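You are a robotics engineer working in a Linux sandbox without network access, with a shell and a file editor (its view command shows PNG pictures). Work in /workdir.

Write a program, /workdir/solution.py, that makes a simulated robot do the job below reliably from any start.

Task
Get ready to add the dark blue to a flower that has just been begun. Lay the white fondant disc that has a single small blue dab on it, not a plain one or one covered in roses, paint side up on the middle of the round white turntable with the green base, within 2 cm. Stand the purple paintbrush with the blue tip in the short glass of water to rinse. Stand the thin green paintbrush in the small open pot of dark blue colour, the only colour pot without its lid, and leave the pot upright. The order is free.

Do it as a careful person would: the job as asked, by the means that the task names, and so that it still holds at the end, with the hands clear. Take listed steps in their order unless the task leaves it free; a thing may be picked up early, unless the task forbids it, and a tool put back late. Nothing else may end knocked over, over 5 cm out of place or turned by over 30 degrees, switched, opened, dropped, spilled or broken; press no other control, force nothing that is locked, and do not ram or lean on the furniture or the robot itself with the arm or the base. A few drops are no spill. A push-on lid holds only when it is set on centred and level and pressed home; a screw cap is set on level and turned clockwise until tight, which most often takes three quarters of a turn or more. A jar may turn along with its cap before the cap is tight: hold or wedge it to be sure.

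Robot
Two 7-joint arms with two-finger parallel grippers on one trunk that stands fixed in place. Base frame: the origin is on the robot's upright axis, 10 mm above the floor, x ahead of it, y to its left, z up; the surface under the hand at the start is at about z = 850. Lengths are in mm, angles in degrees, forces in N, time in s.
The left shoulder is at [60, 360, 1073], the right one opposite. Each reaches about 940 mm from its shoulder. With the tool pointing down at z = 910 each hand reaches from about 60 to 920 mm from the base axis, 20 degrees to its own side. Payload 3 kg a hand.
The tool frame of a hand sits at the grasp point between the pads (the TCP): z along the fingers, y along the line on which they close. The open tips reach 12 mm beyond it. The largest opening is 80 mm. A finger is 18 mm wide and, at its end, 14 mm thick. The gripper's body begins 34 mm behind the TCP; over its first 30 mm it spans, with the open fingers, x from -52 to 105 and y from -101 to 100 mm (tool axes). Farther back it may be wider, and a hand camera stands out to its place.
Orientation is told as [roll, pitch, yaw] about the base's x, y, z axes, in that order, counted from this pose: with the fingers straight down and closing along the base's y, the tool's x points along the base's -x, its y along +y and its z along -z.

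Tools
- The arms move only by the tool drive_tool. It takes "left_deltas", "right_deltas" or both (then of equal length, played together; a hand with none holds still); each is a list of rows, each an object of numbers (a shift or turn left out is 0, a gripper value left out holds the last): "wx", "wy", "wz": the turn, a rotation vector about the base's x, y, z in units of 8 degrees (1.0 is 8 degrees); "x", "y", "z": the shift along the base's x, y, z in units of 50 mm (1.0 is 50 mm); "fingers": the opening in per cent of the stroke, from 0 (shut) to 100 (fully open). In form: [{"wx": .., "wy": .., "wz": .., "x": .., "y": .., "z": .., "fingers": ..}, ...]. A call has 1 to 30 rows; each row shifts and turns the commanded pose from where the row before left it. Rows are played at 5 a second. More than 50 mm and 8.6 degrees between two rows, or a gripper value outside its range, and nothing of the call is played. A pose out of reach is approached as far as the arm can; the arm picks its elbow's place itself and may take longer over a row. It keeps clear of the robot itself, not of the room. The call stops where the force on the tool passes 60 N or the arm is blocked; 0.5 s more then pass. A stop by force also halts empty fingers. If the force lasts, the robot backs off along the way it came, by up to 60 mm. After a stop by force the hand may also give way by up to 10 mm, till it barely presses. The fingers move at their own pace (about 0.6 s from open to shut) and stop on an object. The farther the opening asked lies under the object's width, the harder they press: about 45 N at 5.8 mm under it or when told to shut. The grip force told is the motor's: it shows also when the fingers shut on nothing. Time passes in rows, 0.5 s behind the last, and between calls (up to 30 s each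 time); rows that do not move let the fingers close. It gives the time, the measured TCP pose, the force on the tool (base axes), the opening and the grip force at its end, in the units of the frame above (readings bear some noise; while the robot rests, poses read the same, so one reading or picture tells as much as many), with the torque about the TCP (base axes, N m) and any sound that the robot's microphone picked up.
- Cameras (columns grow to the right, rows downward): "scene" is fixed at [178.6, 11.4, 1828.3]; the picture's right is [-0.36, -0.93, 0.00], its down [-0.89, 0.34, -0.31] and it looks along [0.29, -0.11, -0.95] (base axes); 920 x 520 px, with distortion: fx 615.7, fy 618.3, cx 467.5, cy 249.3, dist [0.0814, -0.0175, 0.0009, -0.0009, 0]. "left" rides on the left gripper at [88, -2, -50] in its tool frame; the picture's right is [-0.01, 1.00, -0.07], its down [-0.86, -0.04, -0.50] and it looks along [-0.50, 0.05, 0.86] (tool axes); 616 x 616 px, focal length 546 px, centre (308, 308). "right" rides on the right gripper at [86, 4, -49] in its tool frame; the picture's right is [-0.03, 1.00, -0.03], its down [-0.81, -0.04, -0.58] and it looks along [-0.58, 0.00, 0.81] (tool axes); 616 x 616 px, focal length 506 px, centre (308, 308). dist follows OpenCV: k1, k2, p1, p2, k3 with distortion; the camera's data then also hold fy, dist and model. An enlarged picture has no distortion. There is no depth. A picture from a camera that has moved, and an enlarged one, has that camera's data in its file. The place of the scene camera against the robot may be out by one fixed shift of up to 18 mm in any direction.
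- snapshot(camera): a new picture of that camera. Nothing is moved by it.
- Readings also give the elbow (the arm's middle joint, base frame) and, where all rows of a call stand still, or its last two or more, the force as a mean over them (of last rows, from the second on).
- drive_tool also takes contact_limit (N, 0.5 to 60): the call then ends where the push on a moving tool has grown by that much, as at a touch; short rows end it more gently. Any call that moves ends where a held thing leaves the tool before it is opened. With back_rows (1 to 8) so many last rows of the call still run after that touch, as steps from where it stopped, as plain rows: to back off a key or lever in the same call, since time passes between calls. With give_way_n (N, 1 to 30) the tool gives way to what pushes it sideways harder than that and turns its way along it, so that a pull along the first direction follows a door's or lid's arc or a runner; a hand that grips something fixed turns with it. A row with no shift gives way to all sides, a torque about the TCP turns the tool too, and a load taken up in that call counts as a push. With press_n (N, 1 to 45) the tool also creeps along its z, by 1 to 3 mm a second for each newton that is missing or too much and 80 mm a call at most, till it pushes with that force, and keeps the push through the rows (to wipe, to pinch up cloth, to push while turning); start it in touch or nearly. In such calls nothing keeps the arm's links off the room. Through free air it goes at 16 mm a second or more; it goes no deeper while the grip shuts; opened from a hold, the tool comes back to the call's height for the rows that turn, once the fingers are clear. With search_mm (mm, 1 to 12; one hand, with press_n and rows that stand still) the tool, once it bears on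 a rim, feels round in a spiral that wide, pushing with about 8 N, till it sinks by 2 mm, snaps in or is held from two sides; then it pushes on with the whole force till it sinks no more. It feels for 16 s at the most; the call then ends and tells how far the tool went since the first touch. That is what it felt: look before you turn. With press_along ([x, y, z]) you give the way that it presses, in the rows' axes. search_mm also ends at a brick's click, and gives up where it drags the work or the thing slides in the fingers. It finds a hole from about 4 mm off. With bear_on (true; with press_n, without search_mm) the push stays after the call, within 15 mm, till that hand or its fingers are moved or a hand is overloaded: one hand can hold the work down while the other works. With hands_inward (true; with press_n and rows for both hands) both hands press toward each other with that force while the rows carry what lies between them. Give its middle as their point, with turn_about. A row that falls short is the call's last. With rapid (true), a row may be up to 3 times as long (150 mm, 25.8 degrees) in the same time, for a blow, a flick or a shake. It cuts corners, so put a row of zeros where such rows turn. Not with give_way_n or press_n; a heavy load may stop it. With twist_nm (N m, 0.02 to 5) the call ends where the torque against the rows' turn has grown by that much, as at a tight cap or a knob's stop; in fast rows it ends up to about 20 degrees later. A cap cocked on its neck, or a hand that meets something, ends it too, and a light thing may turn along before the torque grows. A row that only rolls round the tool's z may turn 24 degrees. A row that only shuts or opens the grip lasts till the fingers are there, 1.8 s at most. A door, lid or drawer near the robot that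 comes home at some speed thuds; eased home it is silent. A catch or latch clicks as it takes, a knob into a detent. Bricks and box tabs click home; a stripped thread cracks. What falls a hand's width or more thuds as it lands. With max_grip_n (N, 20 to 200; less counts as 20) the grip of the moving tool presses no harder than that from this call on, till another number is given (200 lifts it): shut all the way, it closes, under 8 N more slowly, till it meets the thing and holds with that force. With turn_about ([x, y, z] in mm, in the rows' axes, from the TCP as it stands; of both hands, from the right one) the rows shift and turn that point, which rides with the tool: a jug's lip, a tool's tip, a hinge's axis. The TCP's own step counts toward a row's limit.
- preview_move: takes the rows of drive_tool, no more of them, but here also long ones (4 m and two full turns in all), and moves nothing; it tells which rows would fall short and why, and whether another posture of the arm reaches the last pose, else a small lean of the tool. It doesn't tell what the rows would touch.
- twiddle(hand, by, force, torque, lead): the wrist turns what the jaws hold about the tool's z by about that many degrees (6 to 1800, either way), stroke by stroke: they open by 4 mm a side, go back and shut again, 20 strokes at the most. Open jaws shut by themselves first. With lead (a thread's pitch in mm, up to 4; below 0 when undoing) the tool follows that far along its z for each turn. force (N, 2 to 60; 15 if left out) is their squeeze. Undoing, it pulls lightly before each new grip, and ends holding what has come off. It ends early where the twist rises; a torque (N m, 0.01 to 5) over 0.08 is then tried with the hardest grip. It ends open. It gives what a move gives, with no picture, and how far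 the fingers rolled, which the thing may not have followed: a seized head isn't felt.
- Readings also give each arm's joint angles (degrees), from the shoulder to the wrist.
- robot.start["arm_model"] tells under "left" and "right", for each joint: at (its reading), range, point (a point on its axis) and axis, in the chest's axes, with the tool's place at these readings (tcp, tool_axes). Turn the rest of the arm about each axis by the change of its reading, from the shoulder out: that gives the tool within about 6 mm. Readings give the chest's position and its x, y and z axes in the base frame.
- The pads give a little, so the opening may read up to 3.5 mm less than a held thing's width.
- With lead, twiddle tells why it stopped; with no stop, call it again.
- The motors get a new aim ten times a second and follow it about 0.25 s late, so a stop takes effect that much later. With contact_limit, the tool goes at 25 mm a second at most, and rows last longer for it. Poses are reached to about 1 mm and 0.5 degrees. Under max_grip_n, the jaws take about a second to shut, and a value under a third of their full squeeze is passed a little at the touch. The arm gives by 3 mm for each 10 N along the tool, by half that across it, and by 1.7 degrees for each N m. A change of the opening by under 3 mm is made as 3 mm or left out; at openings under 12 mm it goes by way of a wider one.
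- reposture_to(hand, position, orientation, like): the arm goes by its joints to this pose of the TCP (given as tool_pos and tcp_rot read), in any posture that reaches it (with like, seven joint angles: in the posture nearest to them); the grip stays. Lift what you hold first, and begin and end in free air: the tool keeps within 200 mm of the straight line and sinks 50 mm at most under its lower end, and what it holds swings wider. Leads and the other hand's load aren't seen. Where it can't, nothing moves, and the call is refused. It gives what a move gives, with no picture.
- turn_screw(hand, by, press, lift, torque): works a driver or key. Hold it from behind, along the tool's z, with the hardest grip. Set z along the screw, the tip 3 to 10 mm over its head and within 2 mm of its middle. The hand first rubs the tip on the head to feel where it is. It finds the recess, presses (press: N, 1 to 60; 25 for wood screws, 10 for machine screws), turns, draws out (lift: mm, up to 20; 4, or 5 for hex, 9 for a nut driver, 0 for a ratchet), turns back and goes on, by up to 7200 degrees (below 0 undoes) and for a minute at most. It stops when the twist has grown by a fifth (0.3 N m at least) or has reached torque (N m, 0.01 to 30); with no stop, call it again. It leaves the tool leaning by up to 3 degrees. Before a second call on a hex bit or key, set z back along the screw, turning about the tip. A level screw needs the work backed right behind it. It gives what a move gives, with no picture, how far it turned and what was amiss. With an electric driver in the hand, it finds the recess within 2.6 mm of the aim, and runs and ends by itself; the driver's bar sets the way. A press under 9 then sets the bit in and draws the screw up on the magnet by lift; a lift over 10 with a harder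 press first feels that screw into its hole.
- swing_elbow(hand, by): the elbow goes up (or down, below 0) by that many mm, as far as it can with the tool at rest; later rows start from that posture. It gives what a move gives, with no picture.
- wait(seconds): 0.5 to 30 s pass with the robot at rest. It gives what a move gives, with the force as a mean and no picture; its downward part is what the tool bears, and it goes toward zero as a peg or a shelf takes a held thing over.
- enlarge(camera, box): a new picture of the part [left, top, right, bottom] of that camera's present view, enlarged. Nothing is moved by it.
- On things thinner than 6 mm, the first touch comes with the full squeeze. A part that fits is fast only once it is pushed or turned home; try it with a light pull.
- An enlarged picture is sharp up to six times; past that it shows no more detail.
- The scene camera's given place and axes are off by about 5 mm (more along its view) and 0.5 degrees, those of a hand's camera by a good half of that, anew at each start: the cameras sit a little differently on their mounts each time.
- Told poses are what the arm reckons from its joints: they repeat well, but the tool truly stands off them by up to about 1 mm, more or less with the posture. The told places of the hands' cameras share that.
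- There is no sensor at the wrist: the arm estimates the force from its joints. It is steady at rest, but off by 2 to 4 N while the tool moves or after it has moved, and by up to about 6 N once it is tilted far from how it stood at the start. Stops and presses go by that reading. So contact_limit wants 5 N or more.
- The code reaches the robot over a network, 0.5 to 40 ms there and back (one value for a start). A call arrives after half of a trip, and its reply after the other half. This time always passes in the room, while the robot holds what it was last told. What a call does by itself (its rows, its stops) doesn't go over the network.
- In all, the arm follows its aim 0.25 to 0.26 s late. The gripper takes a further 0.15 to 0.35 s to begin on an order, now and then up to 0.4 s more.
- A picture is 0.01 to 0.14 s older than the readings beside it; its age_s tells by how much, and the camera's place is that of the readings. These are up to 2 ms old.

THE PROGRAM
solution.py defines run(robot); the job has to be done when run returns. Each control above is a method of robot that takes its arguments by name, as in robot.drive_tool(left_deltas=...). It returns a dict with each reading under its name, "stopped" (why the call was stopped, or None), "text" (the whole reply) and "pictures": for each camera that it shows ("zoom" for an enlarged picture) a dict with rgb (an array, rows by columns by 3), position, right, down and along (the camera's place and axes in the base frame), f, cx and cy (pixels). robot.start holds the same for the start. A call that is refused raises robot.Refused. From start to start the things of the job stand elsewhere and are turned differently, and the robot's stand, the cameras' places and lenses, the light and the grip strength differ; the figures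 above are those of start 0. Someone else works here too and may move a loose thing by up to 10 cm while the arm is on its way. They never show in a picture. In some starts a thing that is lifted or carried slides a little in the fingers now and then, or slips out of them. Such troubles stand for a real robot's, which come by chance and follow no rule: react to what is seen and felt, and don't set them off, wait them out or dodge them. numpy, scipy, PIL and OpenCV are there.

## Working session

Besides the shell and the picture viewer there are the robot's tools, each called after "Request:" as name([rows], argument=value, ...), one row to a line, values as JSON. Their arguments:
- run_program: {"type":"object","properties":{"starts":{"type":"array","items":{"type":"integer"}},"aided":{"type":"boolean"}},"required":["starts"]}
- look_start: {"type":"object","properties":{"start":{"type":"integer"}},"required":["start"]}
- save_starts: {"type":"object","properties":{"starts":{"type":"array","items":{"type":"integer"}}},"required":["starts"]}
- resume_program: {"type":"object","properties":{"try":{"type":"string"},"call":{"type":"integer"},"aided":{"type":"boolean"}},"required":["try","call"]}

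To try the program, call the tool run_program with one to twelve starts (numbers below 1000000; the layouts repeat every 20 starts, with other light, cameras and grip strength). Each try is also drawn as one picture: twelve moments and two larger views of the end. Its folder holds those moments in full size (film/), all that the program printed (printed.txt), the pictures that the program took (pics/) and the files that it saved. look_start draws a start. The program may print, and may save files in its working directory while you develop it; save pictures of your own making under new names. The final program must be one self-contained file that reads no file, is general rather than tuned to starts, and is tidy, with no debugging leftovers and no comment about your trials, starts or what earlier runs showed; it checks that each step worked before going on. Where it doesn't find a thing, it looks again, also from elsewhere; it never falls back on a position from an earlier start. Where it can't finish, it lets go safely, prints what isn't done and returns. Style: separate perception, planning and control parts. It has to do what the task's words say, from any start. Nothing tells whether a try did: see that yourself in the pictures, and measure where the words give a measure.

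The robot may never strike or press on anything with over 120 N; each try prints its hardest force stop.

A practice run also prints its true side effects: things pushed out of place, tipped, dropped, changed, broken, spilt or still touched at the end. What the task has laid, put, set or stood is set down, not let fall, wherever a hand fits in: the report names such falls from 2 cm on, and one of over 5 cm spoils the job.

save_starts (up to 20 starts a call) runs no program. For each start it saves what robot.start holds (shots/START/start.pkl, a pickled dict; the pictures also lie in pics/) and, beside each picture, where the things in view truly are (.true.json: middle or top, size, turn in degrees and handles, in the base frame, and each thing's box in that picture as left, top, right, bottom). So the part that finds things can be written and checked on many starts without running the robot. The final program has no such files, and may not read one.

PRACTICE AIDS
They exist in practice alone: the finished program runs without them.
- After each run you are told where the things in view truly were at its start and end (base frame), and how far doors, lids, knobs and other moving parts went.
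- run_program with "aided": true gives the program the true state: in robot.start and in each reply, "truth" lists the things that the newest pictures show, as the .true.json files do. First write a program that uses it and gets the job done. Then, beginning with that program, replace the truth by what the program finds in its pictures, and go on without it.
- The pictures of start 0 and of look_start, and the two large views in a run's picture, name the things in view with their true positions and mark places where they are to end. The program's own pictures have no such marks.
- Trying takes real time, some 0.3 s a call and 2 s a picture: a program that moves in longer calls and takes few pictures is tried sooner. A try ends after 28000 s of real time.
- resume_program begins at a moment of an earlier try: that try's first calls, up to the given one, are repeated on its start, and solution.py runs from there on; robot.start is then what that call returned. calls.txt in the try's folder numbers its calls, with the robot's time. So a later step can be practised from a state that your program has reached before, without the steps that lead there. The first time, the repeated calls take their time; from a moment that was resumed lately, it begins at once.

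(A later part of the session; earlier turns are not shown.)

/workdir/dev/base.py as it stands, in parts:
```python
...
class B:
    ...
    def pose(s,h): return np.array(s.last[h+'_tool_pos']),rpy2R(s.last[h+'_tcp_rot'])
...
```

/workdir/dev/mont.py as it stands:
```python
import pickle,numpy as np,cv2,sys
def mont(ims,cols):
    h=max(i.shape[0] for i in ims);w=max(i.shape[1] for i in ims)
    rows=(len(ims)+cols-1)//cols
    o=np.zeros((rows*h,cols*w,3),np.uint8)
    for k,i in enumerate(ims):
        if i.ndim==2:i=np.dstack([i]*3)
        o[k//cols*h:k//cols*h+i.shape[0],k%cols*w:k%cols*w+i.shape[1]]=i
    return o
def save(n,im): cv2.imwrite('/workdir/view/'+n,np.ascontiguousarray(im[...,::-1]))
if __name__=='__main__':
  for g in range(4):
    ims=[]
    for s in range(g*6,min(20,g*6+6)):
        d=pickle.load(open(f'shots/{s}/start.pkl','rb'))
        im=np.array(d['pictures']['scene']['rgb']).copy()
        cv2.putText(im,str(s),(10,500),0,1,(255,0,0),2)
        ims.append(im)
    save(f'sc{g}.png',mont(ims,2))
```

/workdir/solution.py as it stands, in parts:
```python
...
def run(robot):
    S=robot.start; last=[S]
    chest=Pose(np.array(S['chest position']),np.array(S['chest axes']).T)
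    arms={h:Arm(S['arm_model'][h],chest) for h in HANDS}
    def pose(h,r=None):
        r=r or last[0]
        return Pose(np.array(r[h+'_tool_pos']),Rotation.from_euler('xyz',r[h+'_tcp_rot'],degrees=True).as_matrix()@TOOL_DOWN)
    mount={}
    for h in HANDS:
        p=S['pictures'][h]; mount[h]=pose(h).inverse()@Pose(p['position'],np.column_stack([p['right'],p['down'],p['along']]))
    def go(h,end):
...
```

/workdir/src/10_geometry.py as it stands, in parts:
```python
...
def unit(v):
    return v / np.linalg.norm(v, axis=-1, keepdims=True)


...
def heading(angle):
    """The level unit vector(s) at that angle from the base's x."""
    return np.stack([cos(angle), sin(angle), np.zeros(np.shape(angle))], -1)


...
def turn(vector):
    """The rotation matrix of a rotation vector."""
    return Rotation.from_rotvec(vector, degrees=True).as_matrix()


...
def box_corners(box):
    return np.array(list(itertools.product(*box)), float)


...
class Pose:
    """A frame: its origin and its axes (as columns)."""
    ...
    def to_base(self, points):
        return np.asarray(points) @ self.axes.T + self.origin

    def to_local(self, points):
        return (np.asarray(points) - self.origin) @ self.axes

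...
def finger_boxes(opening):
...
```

Request:
run_program(starts=[29,31,35,37,23,26], aided=true)

```text
start 29: the program ran to its end; ended at 68 s after 37 calls; force stops 0; side effects: none; picture: runs/005_start29/film.png
truly, at the start (base frame, mm): part-painted topper middle [625.0, 20.0, 872.0], turned -83.0 degrees; turntable top top [443.0, -280.0, 919.0], turned -92.0 degrees; purple paintbrush middle [641.0, -86.0, 873.0], turned -59.0 degrees; water glass middle [517.0, -44.0, 909.0], turned -23.0 degrees; green liner brush middle [461.0, 245.0, 873.0], turned -92.0 degrees; gel colour pot middle [300.0, -136.0, 887.0], turned 62.0 degrees; turntable plate middle [443.0, -280.0, 914.0], turned to -0.0 degrees (shut 0.0, open 360.0); orange wash brush middle [606.0, -387.0, 873.0], turned 177.0 degrees; pink dusting brush middle [610.0, -433.0, 873.0], turned 173.0 degrees; gold dust pan middle [732.0, -245.0, 876.0], turned -47.0 degrees; red lid middle [834.0, -287.0, 903.0], turned -102.0 degrees; purple lid middle [815.0, -228.0, 903.0], turned -81.0 degrees; cupcake middle [556.0, -619.0, 900.0]; cupcake middle [651.0, -620.0, 900.0]; gel colour pot middle [834.0, -287.0, 887.0], turned -102.0 degrees; gel colour pot middle [815.0, -228.0, 887.0], turned -81.0 degrees
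truly, at the end (base frame, mm): part-painted topper middle [625.0, 20.0, 872.0], turned -83.0 degrees; turntable top top [443.0, -280.0, 919.0], turned -92.0 degrees; purple paintbrush middle [641.0, -86.0, 873.0], turned -59.0 degrees; water glass middle [517.0, -44.0, 909.0], turned -23.0 degrees; green liner brush middle [461.0, 245.0, 873.0], turned -92.0 degrees; gel colour pot middle [300.0, -136.0, 887.0], turned 62.0 degrees; turntable plate middle [443.0, -280.0, 914.0], turned to -0.0 degrees (shut 0.0, open 360.0); icing turntable middle [443.0, -280.0, 888.0], turned -92.0 degrees
truly, parts that move: turntable plate turns from 0 (shut) to 360 (open) degrees: -0 at the start, -0 to -0 on the way, -0 at the end
 [31.] [-0.2 -0.1 -0.5] [6.8, -28.2, 9.3, 143.1, -11.7, 67.8, -85.6] None
right [33.] [0.3 0.2 0.9] [-18.1, -58.5, 9.5, 140.7, 8.5, 97.2, -12.1] None

start 31: the program ran to its end; ended at 69 s after 37 calls; force stops 0; side effects: none; picture: runs/005_start31/film.png
truly, at the start (base frame, mm): part-painted topper middle [632.0, -49.0, 853.0], turned -100.0 degrees; turntable top top [453.0, -350.0, 901.0], turned -93.0 degrees; purple paintbrush middle [654.0, -158.0, 855.0], turned -60.0 degrees; water glass middle [491.0, 36.0, 891.0], turned 151.0 degrees; green liner brush middle [481.0, 176.0, 855.0], turned -93.0 degrees; gel colour pot middle [570.0, -152.0, 869.0], turned 122.0 degrees; turntable plate middle [453.0, -350.0, 896.0], turned to -0.0 degrees (shut 0.0, open 360.0); orange wash brush middle [614.0, -459.0, 855.0], turned 176.0 degrees; plain topper middle [692.0, -123.0, 853.0], turned -98.0 degrees; pink dusting brush middle [618.0, -505.0, 855.0], turned 172.0 degrees; fondant lump middle [640.0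, 282.0, 862.0]; gold dust pan middle [763.0, -369.0, 858.0], turned -122.0 degrees; purple lid middle [826.0, -304.0, 885.0], turned -82.0 degrees
truly, at the end (base frame, mm): part-painted topper middle [632.0, -49.0, 853.0], turned -100.0 degrees; turntable top top [453.0, -350.0, 901.0], turned -93.0 degrees; purple paintbrush middle [654.0, -158.0, 855.0], turned -60.0 degrees; water glass middle [491.0, 36.0, 891.0], turned 151.0 degrees; green liner brush middle [481.0, 176.0, 855.0], turned -93.0 degrees; gel colour pot middle [570.0, -152.0, 869.0], turned 122.0 degrees; turntable plate middle [453.0, -350.0, 896.0], turned to -0.0 degrees (shut 0.0, open 360.0); icing turntable middle [453.0, -350.0, 870.0], turned -93.0 degrees
truly, parts that move: turntable plate turns from 0 (shut) to 360 (open) degrees: -0 at the start, -0 to -0 on the way, -0 at the end
] [-0.5  0.   0.2] [-0.1, -29.3, 6.3, 146.6, -13.7, 64.6, -84.8] None
right [33.] [-0.8  0.8  0.4] [-20.1, -58.8, 10.8, 140.7, 9.2, 97.7, -13.4] None

start 35: the program ran to its end; ended at 68 s after 35 calls; force stops 0; side effects: none; picture: runs/005_start35/film.png
truly, at the start (base frame, mm): part-painted topper middle [582.0, 219.0, 854.0], turned 78.0 degrees; turntable top top [539.0, -230.0, 902.0], turned -86.0 degrees; purple paintbrush middle [715.0, -16.0, 855.0], turned -53.0 degrees; water glass middle [426.0, 110.0, 892.0], turned -121.0 degrees; green liner brush middle [501.0, 294.0, 855.0], turned -86.0 degrees; gel colour pot middle [462.0, 15.0, 870.0], turned 123.0 degrees; turntable plate middle [539.0, -230.0, 896.0], turned to -0.0 degrees (shut 0.0, open 360.0); fondant lump middle [647.0, 420.0, 863.0]; fondant rolling pin middle [681.0, 519.0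, 863.0], turned 97.0 degrees; orange wash brush middle [713.0, -319.0, 855.0], turned -177.0 degrees; plain topper middle [740.0, 25.0, 854.0], turned -120.0 degrees; gold dust pan middle [794.0, -176.0, 858.0], turned -86.0 degrees
truly, at the end (base frame, mm): part-painted topper middle [582.0, 219.0, 854.0], turned 78.0 degrees; turntable top top [539.0, -230.0, 902.0], turned -86.0 degrees; purple paintbrush middle [715.0, -16.0, 855.0], turned -53.0 degrees; water glass middle [426.0, 110.0, 892.0], turned -121.0 degrees; green liner brush middle [501.0, 294.0, 855.0], turned -86.0 degrees; gel colour pot middle [462.0, 15.0, 870.0], turned 123.0 degrees; turntable plate middle [539.0, -230.0, 896.0], turned to -0.0 degrees (shut 0.0, open 360.0)
truly, parts that move: turntable plate turns from 0 (shut) to 360 (open) degrees: -0 at the start, -0 to -0 on the way, -0 at the end
[49.] [ 0.  -0.2 -0.7] [16.8, -6.3, 2.3, 124.7, -16.3, 65.1, -72.8] None
right [33.] [-0.5  0.4 -1.1] [-0.6, -57.4, 0.4, 141.3, 0.3, 96.0, -0.3] None

start 37: the program ran to its end; ended at 70 s after 37 calls; force stops 0; side effects: none; picture: runs/005_start37/film.png
truly, at the start (base frame, mm): part-painted topper middle [551.0, 231.0, 853.0], turned -173.0 degrees; turntable top top [535.0, -207.0, 901.0], turned -84.0 degrees; purple paintbrush middle [705.0, 12.0, 855.0], turned -51.0 degrees; water glass middle [706.0, -124.0, 891.0], turned -5.0 degrees; green liner brush middle [483.0, 316.0, 855.0], turned -84.0 degrees; gel colour pot middle [328.0, 190.0, 869.0], turned 48.0 degrees; turntable plate middle [535.0, -207.0, 895.0], turned to -0.0 degrees (shut 0.0, open 360.0); fondant lump middle [624.0, 445.0, 862.0]; cocktail stick middle [716.0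, 380.0, 856.0], turned 4.0 degrees; cocktail stick middle [731.0, 381.0, 856.0], turned 5.0 degrees; paint palette middle [757.0, 211.0, 858.0], turned -90.0 degrees; stick dish middle [738.0, 382.0, 855.0], turned -86.0 degrees; cocktail stick middle [744.0, 382.0, 856.0], turned 3.0 degrees; cocktail stick middle [760.0, 383.0, 856.0], turned 5.0 degrees; gold dust pan middle [803.0, -123.0, 857.0], turned -121.0 degrees; orange wash brush middle [710.0, -292.0, 855.0], turned -175.0 degrees
truly, at the end (base frame, mm): part-painted topper middle [551.0, 231.0, 853.0], turned -173.0 degrees; turntable top top [535.0, -207.0, 901.0], turned -84.0 degrees; purple paintbrush middle [705.0, 12.0, 855.0], turned -51.0 degrees; water glass middle [706.0, -124.0, 891.0], turned -5.0 degrees; green liner brush middle [483.0, 316.0, 855.0], turned -84.0 degrees; gel colour pot middle [328.0, 190.0, 869.0], turned 48.0 degrees; turntable plate middle [535.0, -207.0, 895.0], turned to -0.0 degrees (shut 0.0, open 360.0)
truly, parts that move: turntable plate turns from 0 (shut) to 360 (open) degrees: -0 at the start, -0 to -0 on the way, -0 at the end
47.] [ 0.1 -0.2  0.6] [11.7, -6.9, 10.2, 126.8, -21.6, 61.7, -74.3] None
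right [33.] [-0.5  1.  -0.5] [-7.9, -57.4, 4.3, 141.0, 3.8, 96.5, -5.2] None

start 23: the program ran to its end; ended at 70 s after 37 calls; force stops 0; side effects: none; picture: runs/005_start23/film.png
truly, at the start (base frame, mm): part-painted topper middle [606.0, 120.0, 857.0], turned -2.0 degrees; turntable top top [490.0, -297.0, 905.0], turned -89.0 degrees; purple paintbrush middle [678.0, -92.0, 859.0], turned -56.0 degrees; water glass middle [371.0, -92.0, 895.0], turned 62.0 degrees; green liner brush middle [481.0, 229.0, 859.0], turned -89.0 degrees; gel colour pot middle [384.0, -211.0, 873.0], turned 71.0 degrees; turntable plate middle [490.0, -297.0, 899.0], turned to -0.0 degrees (shut 0.0, open 360.0); icing turntable middle [490.0, -297.0, 874.0], turned -89.0 degrees; orange wash brush middle [658.0, -395.0, 859.0], turned 180.0 degrees; pink dusting brush middle [665.0, -441.0, 859.0], turned 176.0 degrees; fondant lump middle [633.0, 346.0, 866.0]; cocktail stick middle [732.0, 322.0, 860.0], turned -4.0 degrees; paint palette middle [747.0, 122.0, 862.0], turned -76.0 degrees; cocktail stick middle [747.0, 321.0, 860.0], turned -3.0 degrees; stick dish middle [755.0, 320.0, 860.0], turned -94.0 degrees; gold dust pan middle [792.0, -192.0, 861.0], turned -33.0 degrees
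truly, at the end (base frame, mm): part-painted topper middle [606.0, 120.0, 857.0], turned -2.0 degrees; turntable top top [490.0, -297.0, 905.0], turned -89.0 degrees; purple paintbrush middle [678.0, -92.0, 859.0], turned -56.0 degrees; water glass middle [371.0, -92.0, 895.0], turned 62.0 degrees; green liner brush middle [481.0, 229.0, 859.0], turned -89.0 degrees; gel colour pot middle [384.0, -211.0, 873.0], turned 71.0 degrees; turntable plate middle [490.0, -297.0, 899.0], turned to -0.0 degrees (shut 0.0, open 360.0); icing turntable middle [490.0, -297.0, 874.0], turned -89.0 degrees
truly, parts that move: turntable plate turns from 0 (shut) to 360 (open) degrees: -0 at the start, -0 to -0 on the way, -0 at the end
35.] [ 0.3  0.8 -0.8] [9.7, -20.3, 1.8, 139.0, -13.3, 59.6, -77.7] None
right [33.] [-0.6 -0.1  0.7] [-11.6, -58.0, 6.4, 141.0, 5.1, 96.5, -7.7] None

start 26: the program ran to its end; ended at 72 s after 37 calls; force stops 0; side effects: none; picture: runs/005_start26/film.png
truly, at the start (base frame, mm): part-painted topper middle [511.0, 113.0, 870.0], turned 110.0 degrees; turntable top top [564.0, -229.0, 917.0], turned -85.0 degrees; purple paintbrush middle [735.0, -11.0, 871.0], turned -51.0 degrees; water glass middle [610.0, -42.0, 907.0], turned 35.0 degrees; green liner brush middle [515.0, 295.0, 871.0], turned -85.0 degrees; gel colour pot middle [618.0, 273.0, 885.0], turned -152.0 degrees; turntable plate middle [564.0, -229.0, 912.0], turned to -0.0 degrees (shut 0.0, open 360.0); fondant lump middle [657.0, 423.0, 879.0]; cocktail stick middle [764.0, 380.0, 872.0], turned 9.0 degrees; paint palette middle [796.0, 211.0, 875.0], turned -97.0 degrees; cocktail stick middle [777.0, 382.0, 872.0], turned 9.0 degrees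; stick dish middle [783.0, 383.0, 872.0], turned -81.0 degrees; cocktail stick middle [790.0, 384.0, 872.0], turned 8.0 degrees; orange wash brush middle [739.0, -314.0, 871.0], turned -176.0 degrees; cocktail stick middle [804.0, 386.0, 872.0], turned 10.0 degrees; gold dust pan middle [842.0, -92.0, 874.0], turned -30.0 degrees
truly, at the end (base frame, mm): part-painted topper middle [511.0, 113.0, 870.0], turned 110.0 degrees; turntable top top [564.0, -229.0, 917.0], turned -85.0 degrees; purple paintbrush middle [735.0, -11.0, 871.0], turned -51.0 degrees; water glass middle [610.0, -42.0, 907.0], turned 35.0 degrees; green liner brush middle [515.0, 295.0, 871.0], turned -85.0 degrees; gel colour pot middle [618.0, 273.0, 885.0], turned -152.0 degrees; turntable plate middle [564.0, -229.0, 912.0], turned to -0.0 degrees (shut 0.0, open 360.0)
truly, parts that move: turntable plate turns from 0 (shut) to 360 (open) degrees: -0 at the start, -0 to -0 on the way, -0 at the end
[55.] [-0.4 -0.5  0.6] [13.2, -2.4, 6.4, 119.3, -20.7, 69.2, -76.7] None
right [33.] [-0.1  0.1 -0.8] [-4.0, -57.2, 2.0, 141.1, 2.0, 96.2, -3.2] None
```

```bash
cd /workdir; cat runs/005_start29/out.txt; cat > dev/lib.py <<'E'
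import pickle,glob,sys,numpy as np,cv2,types,time
sys.path.insert(0,'/workdir/dev')
from mont import mont,save
np.set_printoptions(precision=1,suppress=True,linewidth=170)
def load_src():
    m=types.ModuleType('sol'); sys.modules['sol']=m
    src=''.join(open(f).read() for f in sorted(glob.glob('/workdir/src/*.py')))
    open('/workdir/dev/_all.py','w').write(src)
    exec(compile(src,'/workdir/dev/_all.py','exec'),m.__dict__); return m
def log(run):
    f=open(f'/workdir/runs/{run}/log.pkl','rb'); o=[]
    while True:
        try:o.append(pickle.load(f))
        except EOFError:return o
def pics(L): return [(k['camera'],list(r['pictures'].values())[0]) for n,k,r in L if n in('snapshot','enlarge')]
def truth(r,n): return next((t for t in r['truth'] if t['name']==n),None)
E
cd dev; python3 -c "
from lib import *
P=pics(log('005_start29'))
save('h.png',mont([cv2.resize(p['rgb'],(462,462),interpolation=cv2.INTER_AREA) for c,p in P[1:]],4))
"
```

```text
left [33.] [-0.1  0.3 -0.1] [5.0, -57.3, -2.7, 141.0, -2.3, 96.3, 3.2] None
right [33.] [-0.4 -0.4 -0.3] [2.0, -57.3, -1.1, 141.1, -0.9, 96.2, 1.2] None
left [66.] [-0.  -0.1  0.1] [7.6, -15.3, 4.4, 108.4, 9.3, 101.6, 16.7] None
left [65.] [-0.6 -0.  -0.3] [12.9, -7.7, -1.7, 109.0, -0.8, 83.6, -69.7] None
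left [51.] [-0.3  0.1 -0.4] [20.8, -6.0, 4.3, 110.6, -22.4, 63.3, -122.2] None
left [35.] [-0.4 -0.5  0.8] [30.3, 16.4, 10.7, 72.2, 2.0, 109.9, 5.6] None
left [35.] [ 0.2  0.5 -0.4] [20.3, -17.6, -0.6, 138.5, -15.1, 65.7, -75.1] None
left [68.] [ 0.6 -0.1 -0.6] [38.9, 8.7, 26.1, 105.6, -4.3, 81.5, -13.5] None
left [45.] [-0.1  0.3 -0.3] [36.6, 0.2, 30.7, 119.3, -16.9, 57.1, -113.7] None
left [33.] [-0.4  0.2  1.2] [-8.8, -57.6, 4.7, 140.9, 3.9, 96.4, -6.1] None
right [67.] [0.5 0.5 0.5] [6.1, -13.4, 7.9, 106.9, 7.6, 102.5, 10.7] None
right [61.] [-0.3 -0.8 -0.3] [11.5, -10.3, 0.9, 113.0, -2.5, 80.3, -75.9] None
right [46.] [ 0.2  0.5 -1. ] [19.3, -8.8, 4.4, 115.6, -21.2, 57.5, -130.4] None
right [33.] [ 0.6  0.1 -0.4] [30.2, 17.7, 13.2, 71.4, -1.1, 110.3, 0.0] None
right [48.] [-0.7  0.1  0.5] [22.9, 26.4, 17.9, 85.6, -23.8, 74.1, -80.6] None
right [57.] [ 0.2 -0.3  0.1] [15.5, 18.7, 14.8, 96.3, -20.8, 70.2, -81.0] None
right [65.] [-0.3 -0.  -0.8] [21.8, 8.4, 15.0, 102.9, -5.1, 84.2, -20.2] None
right [43.] [-0.3 -0.7 -0.5] [20.0, -3.1, 16.7, 121.4, -14.7, 54.6, -123.4] None
right [31.] [-0.2 -0.1 -0.5] [6.8, -28.2, 9.3, 143.1, -11.7, 67.8, -85.6] None
right [33.] [0.3 0.2 0.9] [-18.1, -58.5, 9.5, 140.7, 8.5, 97.2, -12.1] None
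```

View /workdir/view/h.png

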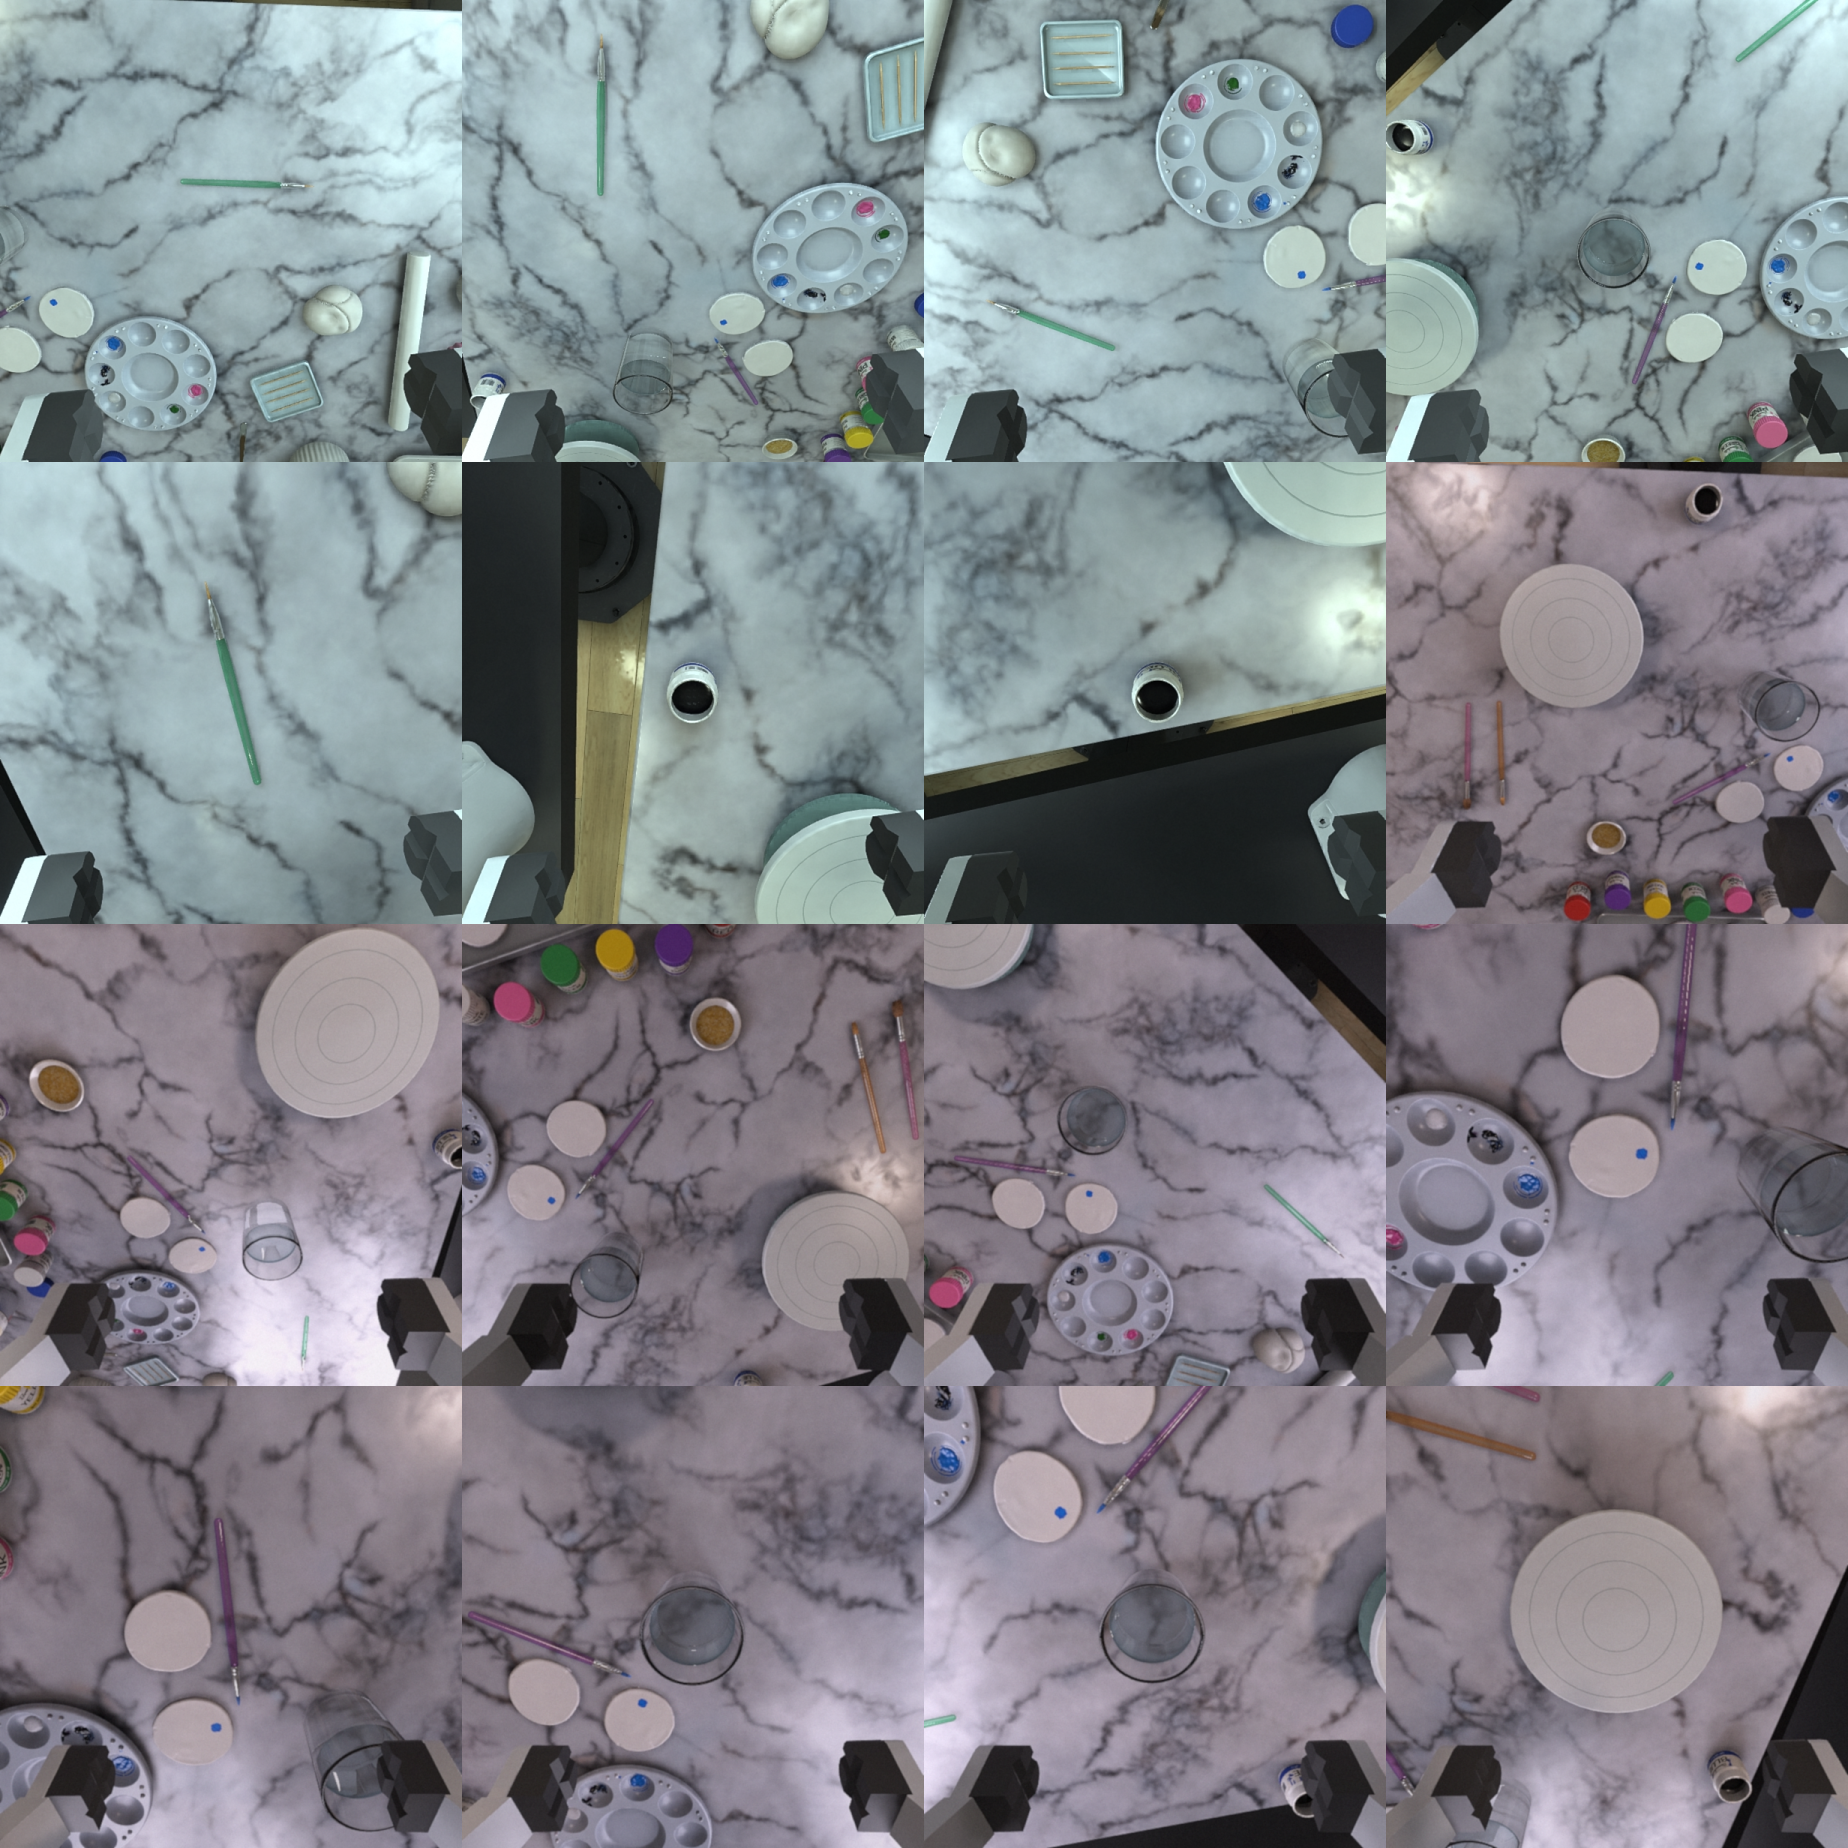

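```bash
cd /workdir; cat > src/20_view.py <<'E'

# =============================================================================
# Perception: pictures and calibration
# =============================================================================

@dataclass
class Grid:
    """A level raster in the base frame: rows run along x, columns along y."""
    x: tuple
    y: tuple
    cell: float

    @classmethod
    def around(cls, point, reach, cell):
        return cls((point[0] - reach, point[0] + reach), (point[1] - reach, point[1] + reach), cell)

    @property
    def shape(self):
        return tuple(int((high - low) / self.cell) + 1 for low, high in (self.x, self.y))

    def place(self, row, column, z):
        x, y = self.x[0] + row * self.cell, self.y[0] + column * self.cell
        return np.stack(np.broadcast_arrays(x, y, z), -1).astype(float)

    def points(self, z):
        return self.place(*np.indices(self.shape), z)


WORK_AREA = Grid((240, 900), (-560, 520), 1.25)
ROUGH_TABLE_Z = 855.0


class View:
    """One picture, its camera's place, and which of its pixels the fingers leave free."""

    def __init__(self, camera, picture, tool=None, opening=None):
        self.camera = camera
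        self.tool = tool
        self.rgb = np.asarray(picture["rgb"], np.float32) + 4.0
        self.light = np.log(self.rgb.mean(2))
        axes = np.column_stack([picture["right"], picture["down"], picture["along"]])
        self.told = Pose(np.array(picture["position"], float), Rotation.from_matrix(axes).as_matrix())
        self.pose = self.told
        self.focal = np.array([picture["f"], picture.get("fy", picture["f"])], float)
        self.middle = np.array([picture["cx"], picture["cy"]], float) - 0.5
        self.distortion = np.array(picture.get("dist", np.zeros(5)), float)
        self.white = np.ones(3, np.float32)
        self.free = np.ones(self.light.shape, np.float32)
        if tool is not None:
            for box in finger_boxes(opening):
                self.hide(tool.to_base(box_corners(np.array(box) + [-3, 3])))

    def hide(self, points):
        hull = cv2.convexHull(np.clip(self.project(points), -5000, 5000).astype(np.int32))
        cv2.fillConvexPoly(self.free, hull, 0.0)

    def correct(self, offset):
        """Shift (first three numbers) and turn (last three) the camera in its own axes."""
        self.pose = self.told @ Pose(offset[:3], turn(offset[3:]))

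    def project(self, points):
        local = self.pose.to_local(points)
        flat = local[..., :2] / np.maximum(local[..., 2:], 1.0)
        if self.distortion.any():
            k1, k2, p1, p2, k3 = self.distortion
            r2 = np.minimum((flat ** 2).sum(-1, keepdims=True), 2.0)
            tangential = np.array([p2, p1])
            flat = flat * (1 + r2 * (k1 + r2 * (k2 + r2 * k3)) + 2 * flat @ tangential[:, None]) + r2 * tangential
        return flat * self.focal + self.middle

    def rays(self, pixels):
        flat = (np.reshape(pixels, (-1, 2)) - self.middle) / self.focal
        if self.distortion.any():
            flat = cv2.undistortPoints(flat[:, None], np.eye(3), self.distortion)[:, 0]
        return unit(np.column_stack([flat, np.ones(len(flat))]) @ self.pose.axes.T)

    def on_plane(self, pixels, z):
        rays = self.rays(pixels)
        return self.pose.origin + rays * ((z - self.pose.origin[2]) / rays[:, 2:])

    def sample(self, image, points):
        """The image's values at a 2-D array of points, and where these are in view."""
        pixels = np.clip(self.project(points), -99, 9999).astype(np.float32)
        values = cv2.remap(image, pixels, None, cv2.INTER_LINEAR, borderMode=cv2.BORDER_REPLICATE)
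        return values, cv2.remap(self.free, pixels, None, cv2.INTER_LINEAR) > 0.99

    def sees(self, points):
        return self.sample(self.free, np.reshape(points, (1, -1, 3)))[1][0]

    def tint(self):
        """Red and blue against green, as logarithms; zero is the colour of the table."""
        logs = np.log(cv2.GaussianBlur(self.rgb, (0, 0), 0.8) / self.white)
        return logs[..., [0, 2]] - logs[..., [1]]


def blurred(image, sigma):
    return cv2.GaussianBlur(image, (0, 0), sigma)


def shrunk(mask, cells):
    return cv2.erode(mask.astype(np.uint8), np.ones((2 * cells + 1,) * 2, np.uint8)) > 0


def peak_offset(before, at, after):
    """Where a parabola through three equally spaced values peaks, from the middle one."""
    return np.clip(0.5 * (before - after) / np.minimum(before - 2 * at + after, -1e-9), -1, 1)


def match_table(views, table_z, search):
    """Pixels that show the same spot of the table's pattern, for every pair of views."""
    grid = replace(WORK_AREA, cell=1.5)
    half, reach = 16, int(search / grid.cell)
    plans = []
    for view in views:
        light, seen = view.sample(view.light, grid.points(table_z))
        plans.append((blurred(light, 0.8) - blurred(light, 6), shrunk(seen, half)))
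    edge = half + reach
    spots = list(itertools.product(*(range(edge, size - edge, 24) for size in grid.shape)))
    matches = []
    for a, b in itertools.combinations(range(len(views)), 2):
        found = []
        for row, column in spots:
            if not (plans[a][1][row, column] and plans[b][1][row, column]):
                continue
            patch = plans[a][0][row - half:row + half + 1, column - half:column + half + 1]
            window = plans[b][0][row - edge:row + edge + 1, column - edge:column + edge + 1]
            fit = cv2.matchTemplate(window, patch, cv2.TM_CCOEFF_NORMED)
            r, c = np.unravel_index(fit.argmax(), fit.shape)
            if fit[r, c] > 0.85 and 0 < r < 2 * reach and 0 < c < 2 * reach:
                found.append((row, column, row + r - reach + peak_offset(*fit[r - 1:r + 2, c]),
                              column + c - reach + peak_offset(*fit[r, c - 1:c + 2])))
        if found:
            cells = np.array(found).T
            matches.append((views[a], views[a].project(grid.place(*cells[:2], table_z)),
                            views[b], views[b].project(grid.place(*cells[2:], table_z))))
    return matches


@dataclass
class Calibration:
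    """The table's height, and each camera's true seat and colour cast."""
    table_z: float = ROUGH_TABLE_Z
    offsets: dict = field(default_factory=dict)
    whites: dict = field(default_factory=dict)

    def apply(self, view):
        view.correct(self.offsets.get(view.camera, np.zeros(6)))
        view.white = self.whites.get(view.camera, view.white)
        return view

    def fit(self, views):
        """Adjust until the table's pattern agrees in all views; tell whether it then does."""
        cameras = sorted({view.camera for view in views})
        spread = np.concatenate([[15] * 3 + [1] * 3 if name == "scene" else [4] * 3 + [0.5] * 3 for name in cameras])

        def misses(values, matches):
            self.table_z = values[0]
            self.offsets = dict(zip(cameras, values[1:].reshape(-1, 6)))
            for view in views:
                self.apply(view)
            gaps = [(a.on_plane(in_a, self.table_z) - b.on_plane(in_b, self.table_z))[:, :2].ravel()
                    for a, in_a, b, in_b in matches]
            return np.concatenate(gaps + [0.3 * values[1:] / spread])

        values = np.r_[self.table_z, np.zeros(len(spread))]
        misses(values, [])
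        for search, tolerance in ((42, 3.0), (9, 0.5), (5, 0.25)):
            matches = match_table(views, self.table_z, search)
            values = optimize.least_squares(misses, values, args=(matches,), loss="cauchy", f_scale=tolerance,
                                            x_scale=np.r_[10, spread], max_nfev=40).x
            left_over = np.abs(misses(values, matches))
        spots = replace(WORK_AREA, x=(350, 750), y=(-400, 400), cell=5).points(self.table_z)
        for name in cameras:
            samples = [view.sample(view.rgb, spots) for view in views if view.camera == name]
            colours = np.concatenate([rgb[seen] for rgb, seen in samples])
            self.whites[name] = np.median(colours / colours[:, 1:2], 0)
        for view in views:
            self.apply(view)
        return len(left_over) > 200 and np.median(left_over) < 0.8

E
cat > dev/cal.py <<'E'
from lib import *
S=load_src()
def tool(r,h): return S.Pose(np.array(r[h+'_tool_pos']),S.Rotation.from_euler('xyz',r[h+'_tcp_rot'],degrees=True).as_matrix()@S.TOOL_DOWN)
def views(L):
    o=[];last=L[0][2]
    for i,(n,k,r) in enumerate(L):
        if 'left_tool_pos' in r: last=r
        if n in('snapshot','enlarge'):
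            c=k['camera'];p=list(r['pictures'].values())[0]
            v=S.View(c,p) if c=='scene' else S.View(c,p,tool(last,c),last[c+'_gripper_width'])
            v.reply=r; v.call=i; v.last=last; o.append(v)
    return o
import os
def load(run,n=9):
    L=log(run);V=views(L);f=f'/workdir/runs/{run}/cal.pkl'
    if os.path.exists(f): C=S.Calibration(*pickle.load(open(f,'rb')))
    else:
        C=S.Calibration(); ok=C.fit(V[:n]); assert ok; pickle.dump((C.table_z,C.offsets,C.whites),open(f,'wb'))
    for v in V:C.apply(v)
    return L,V,C
R5=[f'005_start{s}' for s in (29,31,35,37,23,26)]
if __name__=='__main__':
    for run in R5:
        t=time.time();L,V,C=load(run)
        print(run,round(time.time()-t,1),round(C.table_z,2),truth(L[0][2],'water glass')['foot_top_z'],{k:v.round(1) for k,v in C.offsets.items()})
        C2=S.Calibration();C2.fit(V[:1]+V[5:]); print('    ',round(C2.table_z,2),C2.offsets['left'].round(1),C2.offsets['right'].round(1))
E
cd dev; python3 cal.py
```

```text
005_start29 2.5 869.39 [869.0, 949.0] {'left': array([-1.2,  1.2, -2.9,  0. , -0. , -0. ]), 'right': array([ 0.3,  0.5, -1.7,  0.2,  0.1, -0. ]), 'scene': array([-1.8,  0.1, 19.5, -0.2, -0.5, -0.1])}
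     871.6 [-1.9  2.3 -5.2  0.1  0.  -0.1] [ 0.2  1.  -3.8  0.2  0.2 -0.1]
005_start31 2.9 850.55 [851.0, 931.0] {'left': array([ 3.2,  3.3, -2.5,  0.1, -0.1, -0.2]), 'right': array([-0.4,  3.5, -3.3,  0.6, -0.1, -0. ]), 'scene': array([-3.9, -2.3, -5.2, -0.2, -0. ,  0. ])}
     850.85 [ 3.4  3.8 -3.4  0.2 -0.  -0.1] [ 0.2  2.7 -4.3  0.5 -0.3  0.2]
005_start35 2.9 852.1 [852.0, 932.0] {'left': array([ 1.2,  3. , -7.8, -0.3,  0.1, -0.4]), 'right': array([ 1.8, -0.1, -7.1,  0. ,  0.1, -0. ]), 'scene': array([ 2. ,  4.3, -5.7,  0.3, -0.1, -0.2])}
     852.58 [ 0.9  3.  -7.4 -0.3  0.3 -0.3] [ 3.1 -0.1 -6.   0.   0.1  0.1]
005_start37 3.0 851.38 [851.0, 931.0] {'left': array([ 1.5, -1.1, -4.6,  0.1,  0.2,  0.2]), 'right': array([-0.8,  0.3, -0.3,  0.2,  0.2,  0. ]), 'scene': array([-3. ,  3.2,  9.9,  0.1, -0.3, -0.2])}
     852.7 [ 0.8 -0.7 -5.9  0.1  0.3 -0. ] [ 0.4  1.8 -0.7  0.2  0.2 -0.1]
005_start23 2.9 854.25 [855.0, 935.0] {'left': array([-0.1,  1.2, -2.5,  0.3,  0.2, -0.1]), 'right': array([-2.8,  0.2,  4. ,  0.1,  0.3,  0.3]), 'scene': array([-6.4,  3.6,  9.6, -0.3,  0.5, -0.2])}
     854.44 [ 0.8  1.2 -2.3  0.2  0.1 -0.1] [-2.7  0.4  3.9  0.1  0.3  0.3]
005_start26 2.7 867.47 [867.0, 947.0] {'left': array([ 0.7,  1.3, -8.4,  0.1, -0.2, -0. ]), 'right': array([-0.1,  0.3, -0.9, -0.3, -0.4,  0.1]), 'scene': array([-3.4,  3.2, 20.9, -0.7, -0.1, -0.2])}
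     866.52 [ 0.5  1.3 -7.6  0.1 -0.1  0. ] [ 0.2  0.1  0.2 -0.3 -0.4  0.1]
```

```bash
cd /workdir/dev; sed -i 's/else \[4\] \* 3 + \[0.5\] \* 3/else [3, 3, 6] + [0.5] * 3/' ../src/20_view.py; cat > t1.py <<'E'
from cal import *
ims=[];br=[]
for run in R5:
    L,V,C=load(run); s=L[0][2]
    for n,h,r in [('gel colour pot',36,25),('water glass',80,50),('turntable plate',50,100)]:
        c=np.array(truth(s,n)['centre']); v=min(V[1:],key=lambda v:np.linalg.norm(v.project(c)-308))
        g=S.Grid.around(c,r,r/150); im,ok=v.sample(v.rgb/v.white,g.points(C.table_z+h)); im=np.clip(im,0,255).astype(np.uint8)
        im[150,::30]=(255,0,0); im[::30,150]=(255,0,0); ims.append(im)
    for n in ['green liner brush','purple paintbrush']:
        t=truth(s,n);c=np.array(t['centre']); v=min(V[1:],key=lambda v:np.linalg.norm(v.project(c)-308))
        u=S.heading(t['yaw']);w=S.heading(t['yaw']+90); b,a=np.mgrid[-10:10:.2,-90:90:.2]
        c[2]=C.table_z+3.5
        im,ok=v.sample(v.rgb/v.white,c+a[...,None]*u+b[...,None]*w); im=np.clip(im,0,255).astype(np.uint8); im[:6,::50]=(255,0,0); br.append(im)
    for n in ['green liner brush','purple paintbrush','pink dusting brush','orange wash brush']:
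        t=next((truth(r,n) for _,_,r in L if truth(r,n)),None);c=np.array(t['centre']);u=S.heading(t['yaw']);o=[]
        for v in V:
            x,ok=v.sample(v.tint(),(c+np.linspace(-30,50,30)[:,None]*u)[None])
            if ok.all(): o.append(np.median(x[0],0))
        o=np.array(o);print(n[:5],(o.min(0)*100).round(),(o.max(0)*100).round(),np.degrees(np.arctan2(o[:,1],o[:,0])).round().astype(int))
a=mont([ims[j*3+i] for i in range(3) for j in range(6)],6);b=mont(br,2)
save('h.png',np.vstack([a[:,:1800],b]))
E
python3 t1.py
```

```text
green [-41. -21.] [-28. -12.] [-156 -152 -152 -153 -151 -157 -157]
purpl [17. 11.] [32. 31.] [38 44 37 41 45 44 41 41 43 32]
pink  [32.  8.] [37. 16.] [14 23 24]
orang [ 19. -36.] [ 26. -26.] [-58 -54 -54 -56]
green [-41. -22.] [-19.  -7.] [-155 -151 -150 -152 -151 -150 -160 -157 -157 -155]
purpl [24. 19.] [34. 36.] [36 47 41 39 37 38 44 43 41 38 42]
pink  [36. 11.] [40. 12.] [16 17]
orang [ 11. -39.] [ 30. -14.] [-53 -55 -53 -56]
green [-34. -16.] [-17. -12.] [-157 -155 -154 -154 -153 -146 -149 -150]
purpl [18. 21.] [31. 34.] [45 44 45 49 49 47 48]
pink  [23.  8.] [33. 16.] [20 22 25 25]
orang [ 14. -35.] [ 22. -23.] [-59 -59 -59 -52 -56 -53]
green [-42. -27.] [-20. -14.] [-150 -149 -149 -149 -147 -145 -148]
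purpl [21. 22.] [39. 37.] [46 45 46 42 42 43 45 43 43 47]
pink  [27. 14.] [41. 23.] [27 26 28 28 29]
orang [ 19. -35.] [ 30. -22.] [-46 -51 -53 -48 -50 -49 -50 -52]
green [-39. -17.] [-25.  -7.] [-155 -155 -155 -156 -156 -154 -165 -164 -164]
purpl [27. 24.] [37. 36.] [41 44 39 40 44 44 42 42]
pink  [29.  7.] [32.  8.] [14 11 16]
orang [  8. -43.] [ 25. -17.] [-55 -60 -64 -64]
green [-36. -15.] [-27. -11.] [-159 -157 -156 -157 -154 -157 -157]
purpl [25. 22.] [36. 33.] [38 42 38 36 44 44]
pink  [25.  6.] [36.  8.] [14 10 14]
orang [ 17. -45.] [ 24. -32.] [-58 -62 -62 -64]
```

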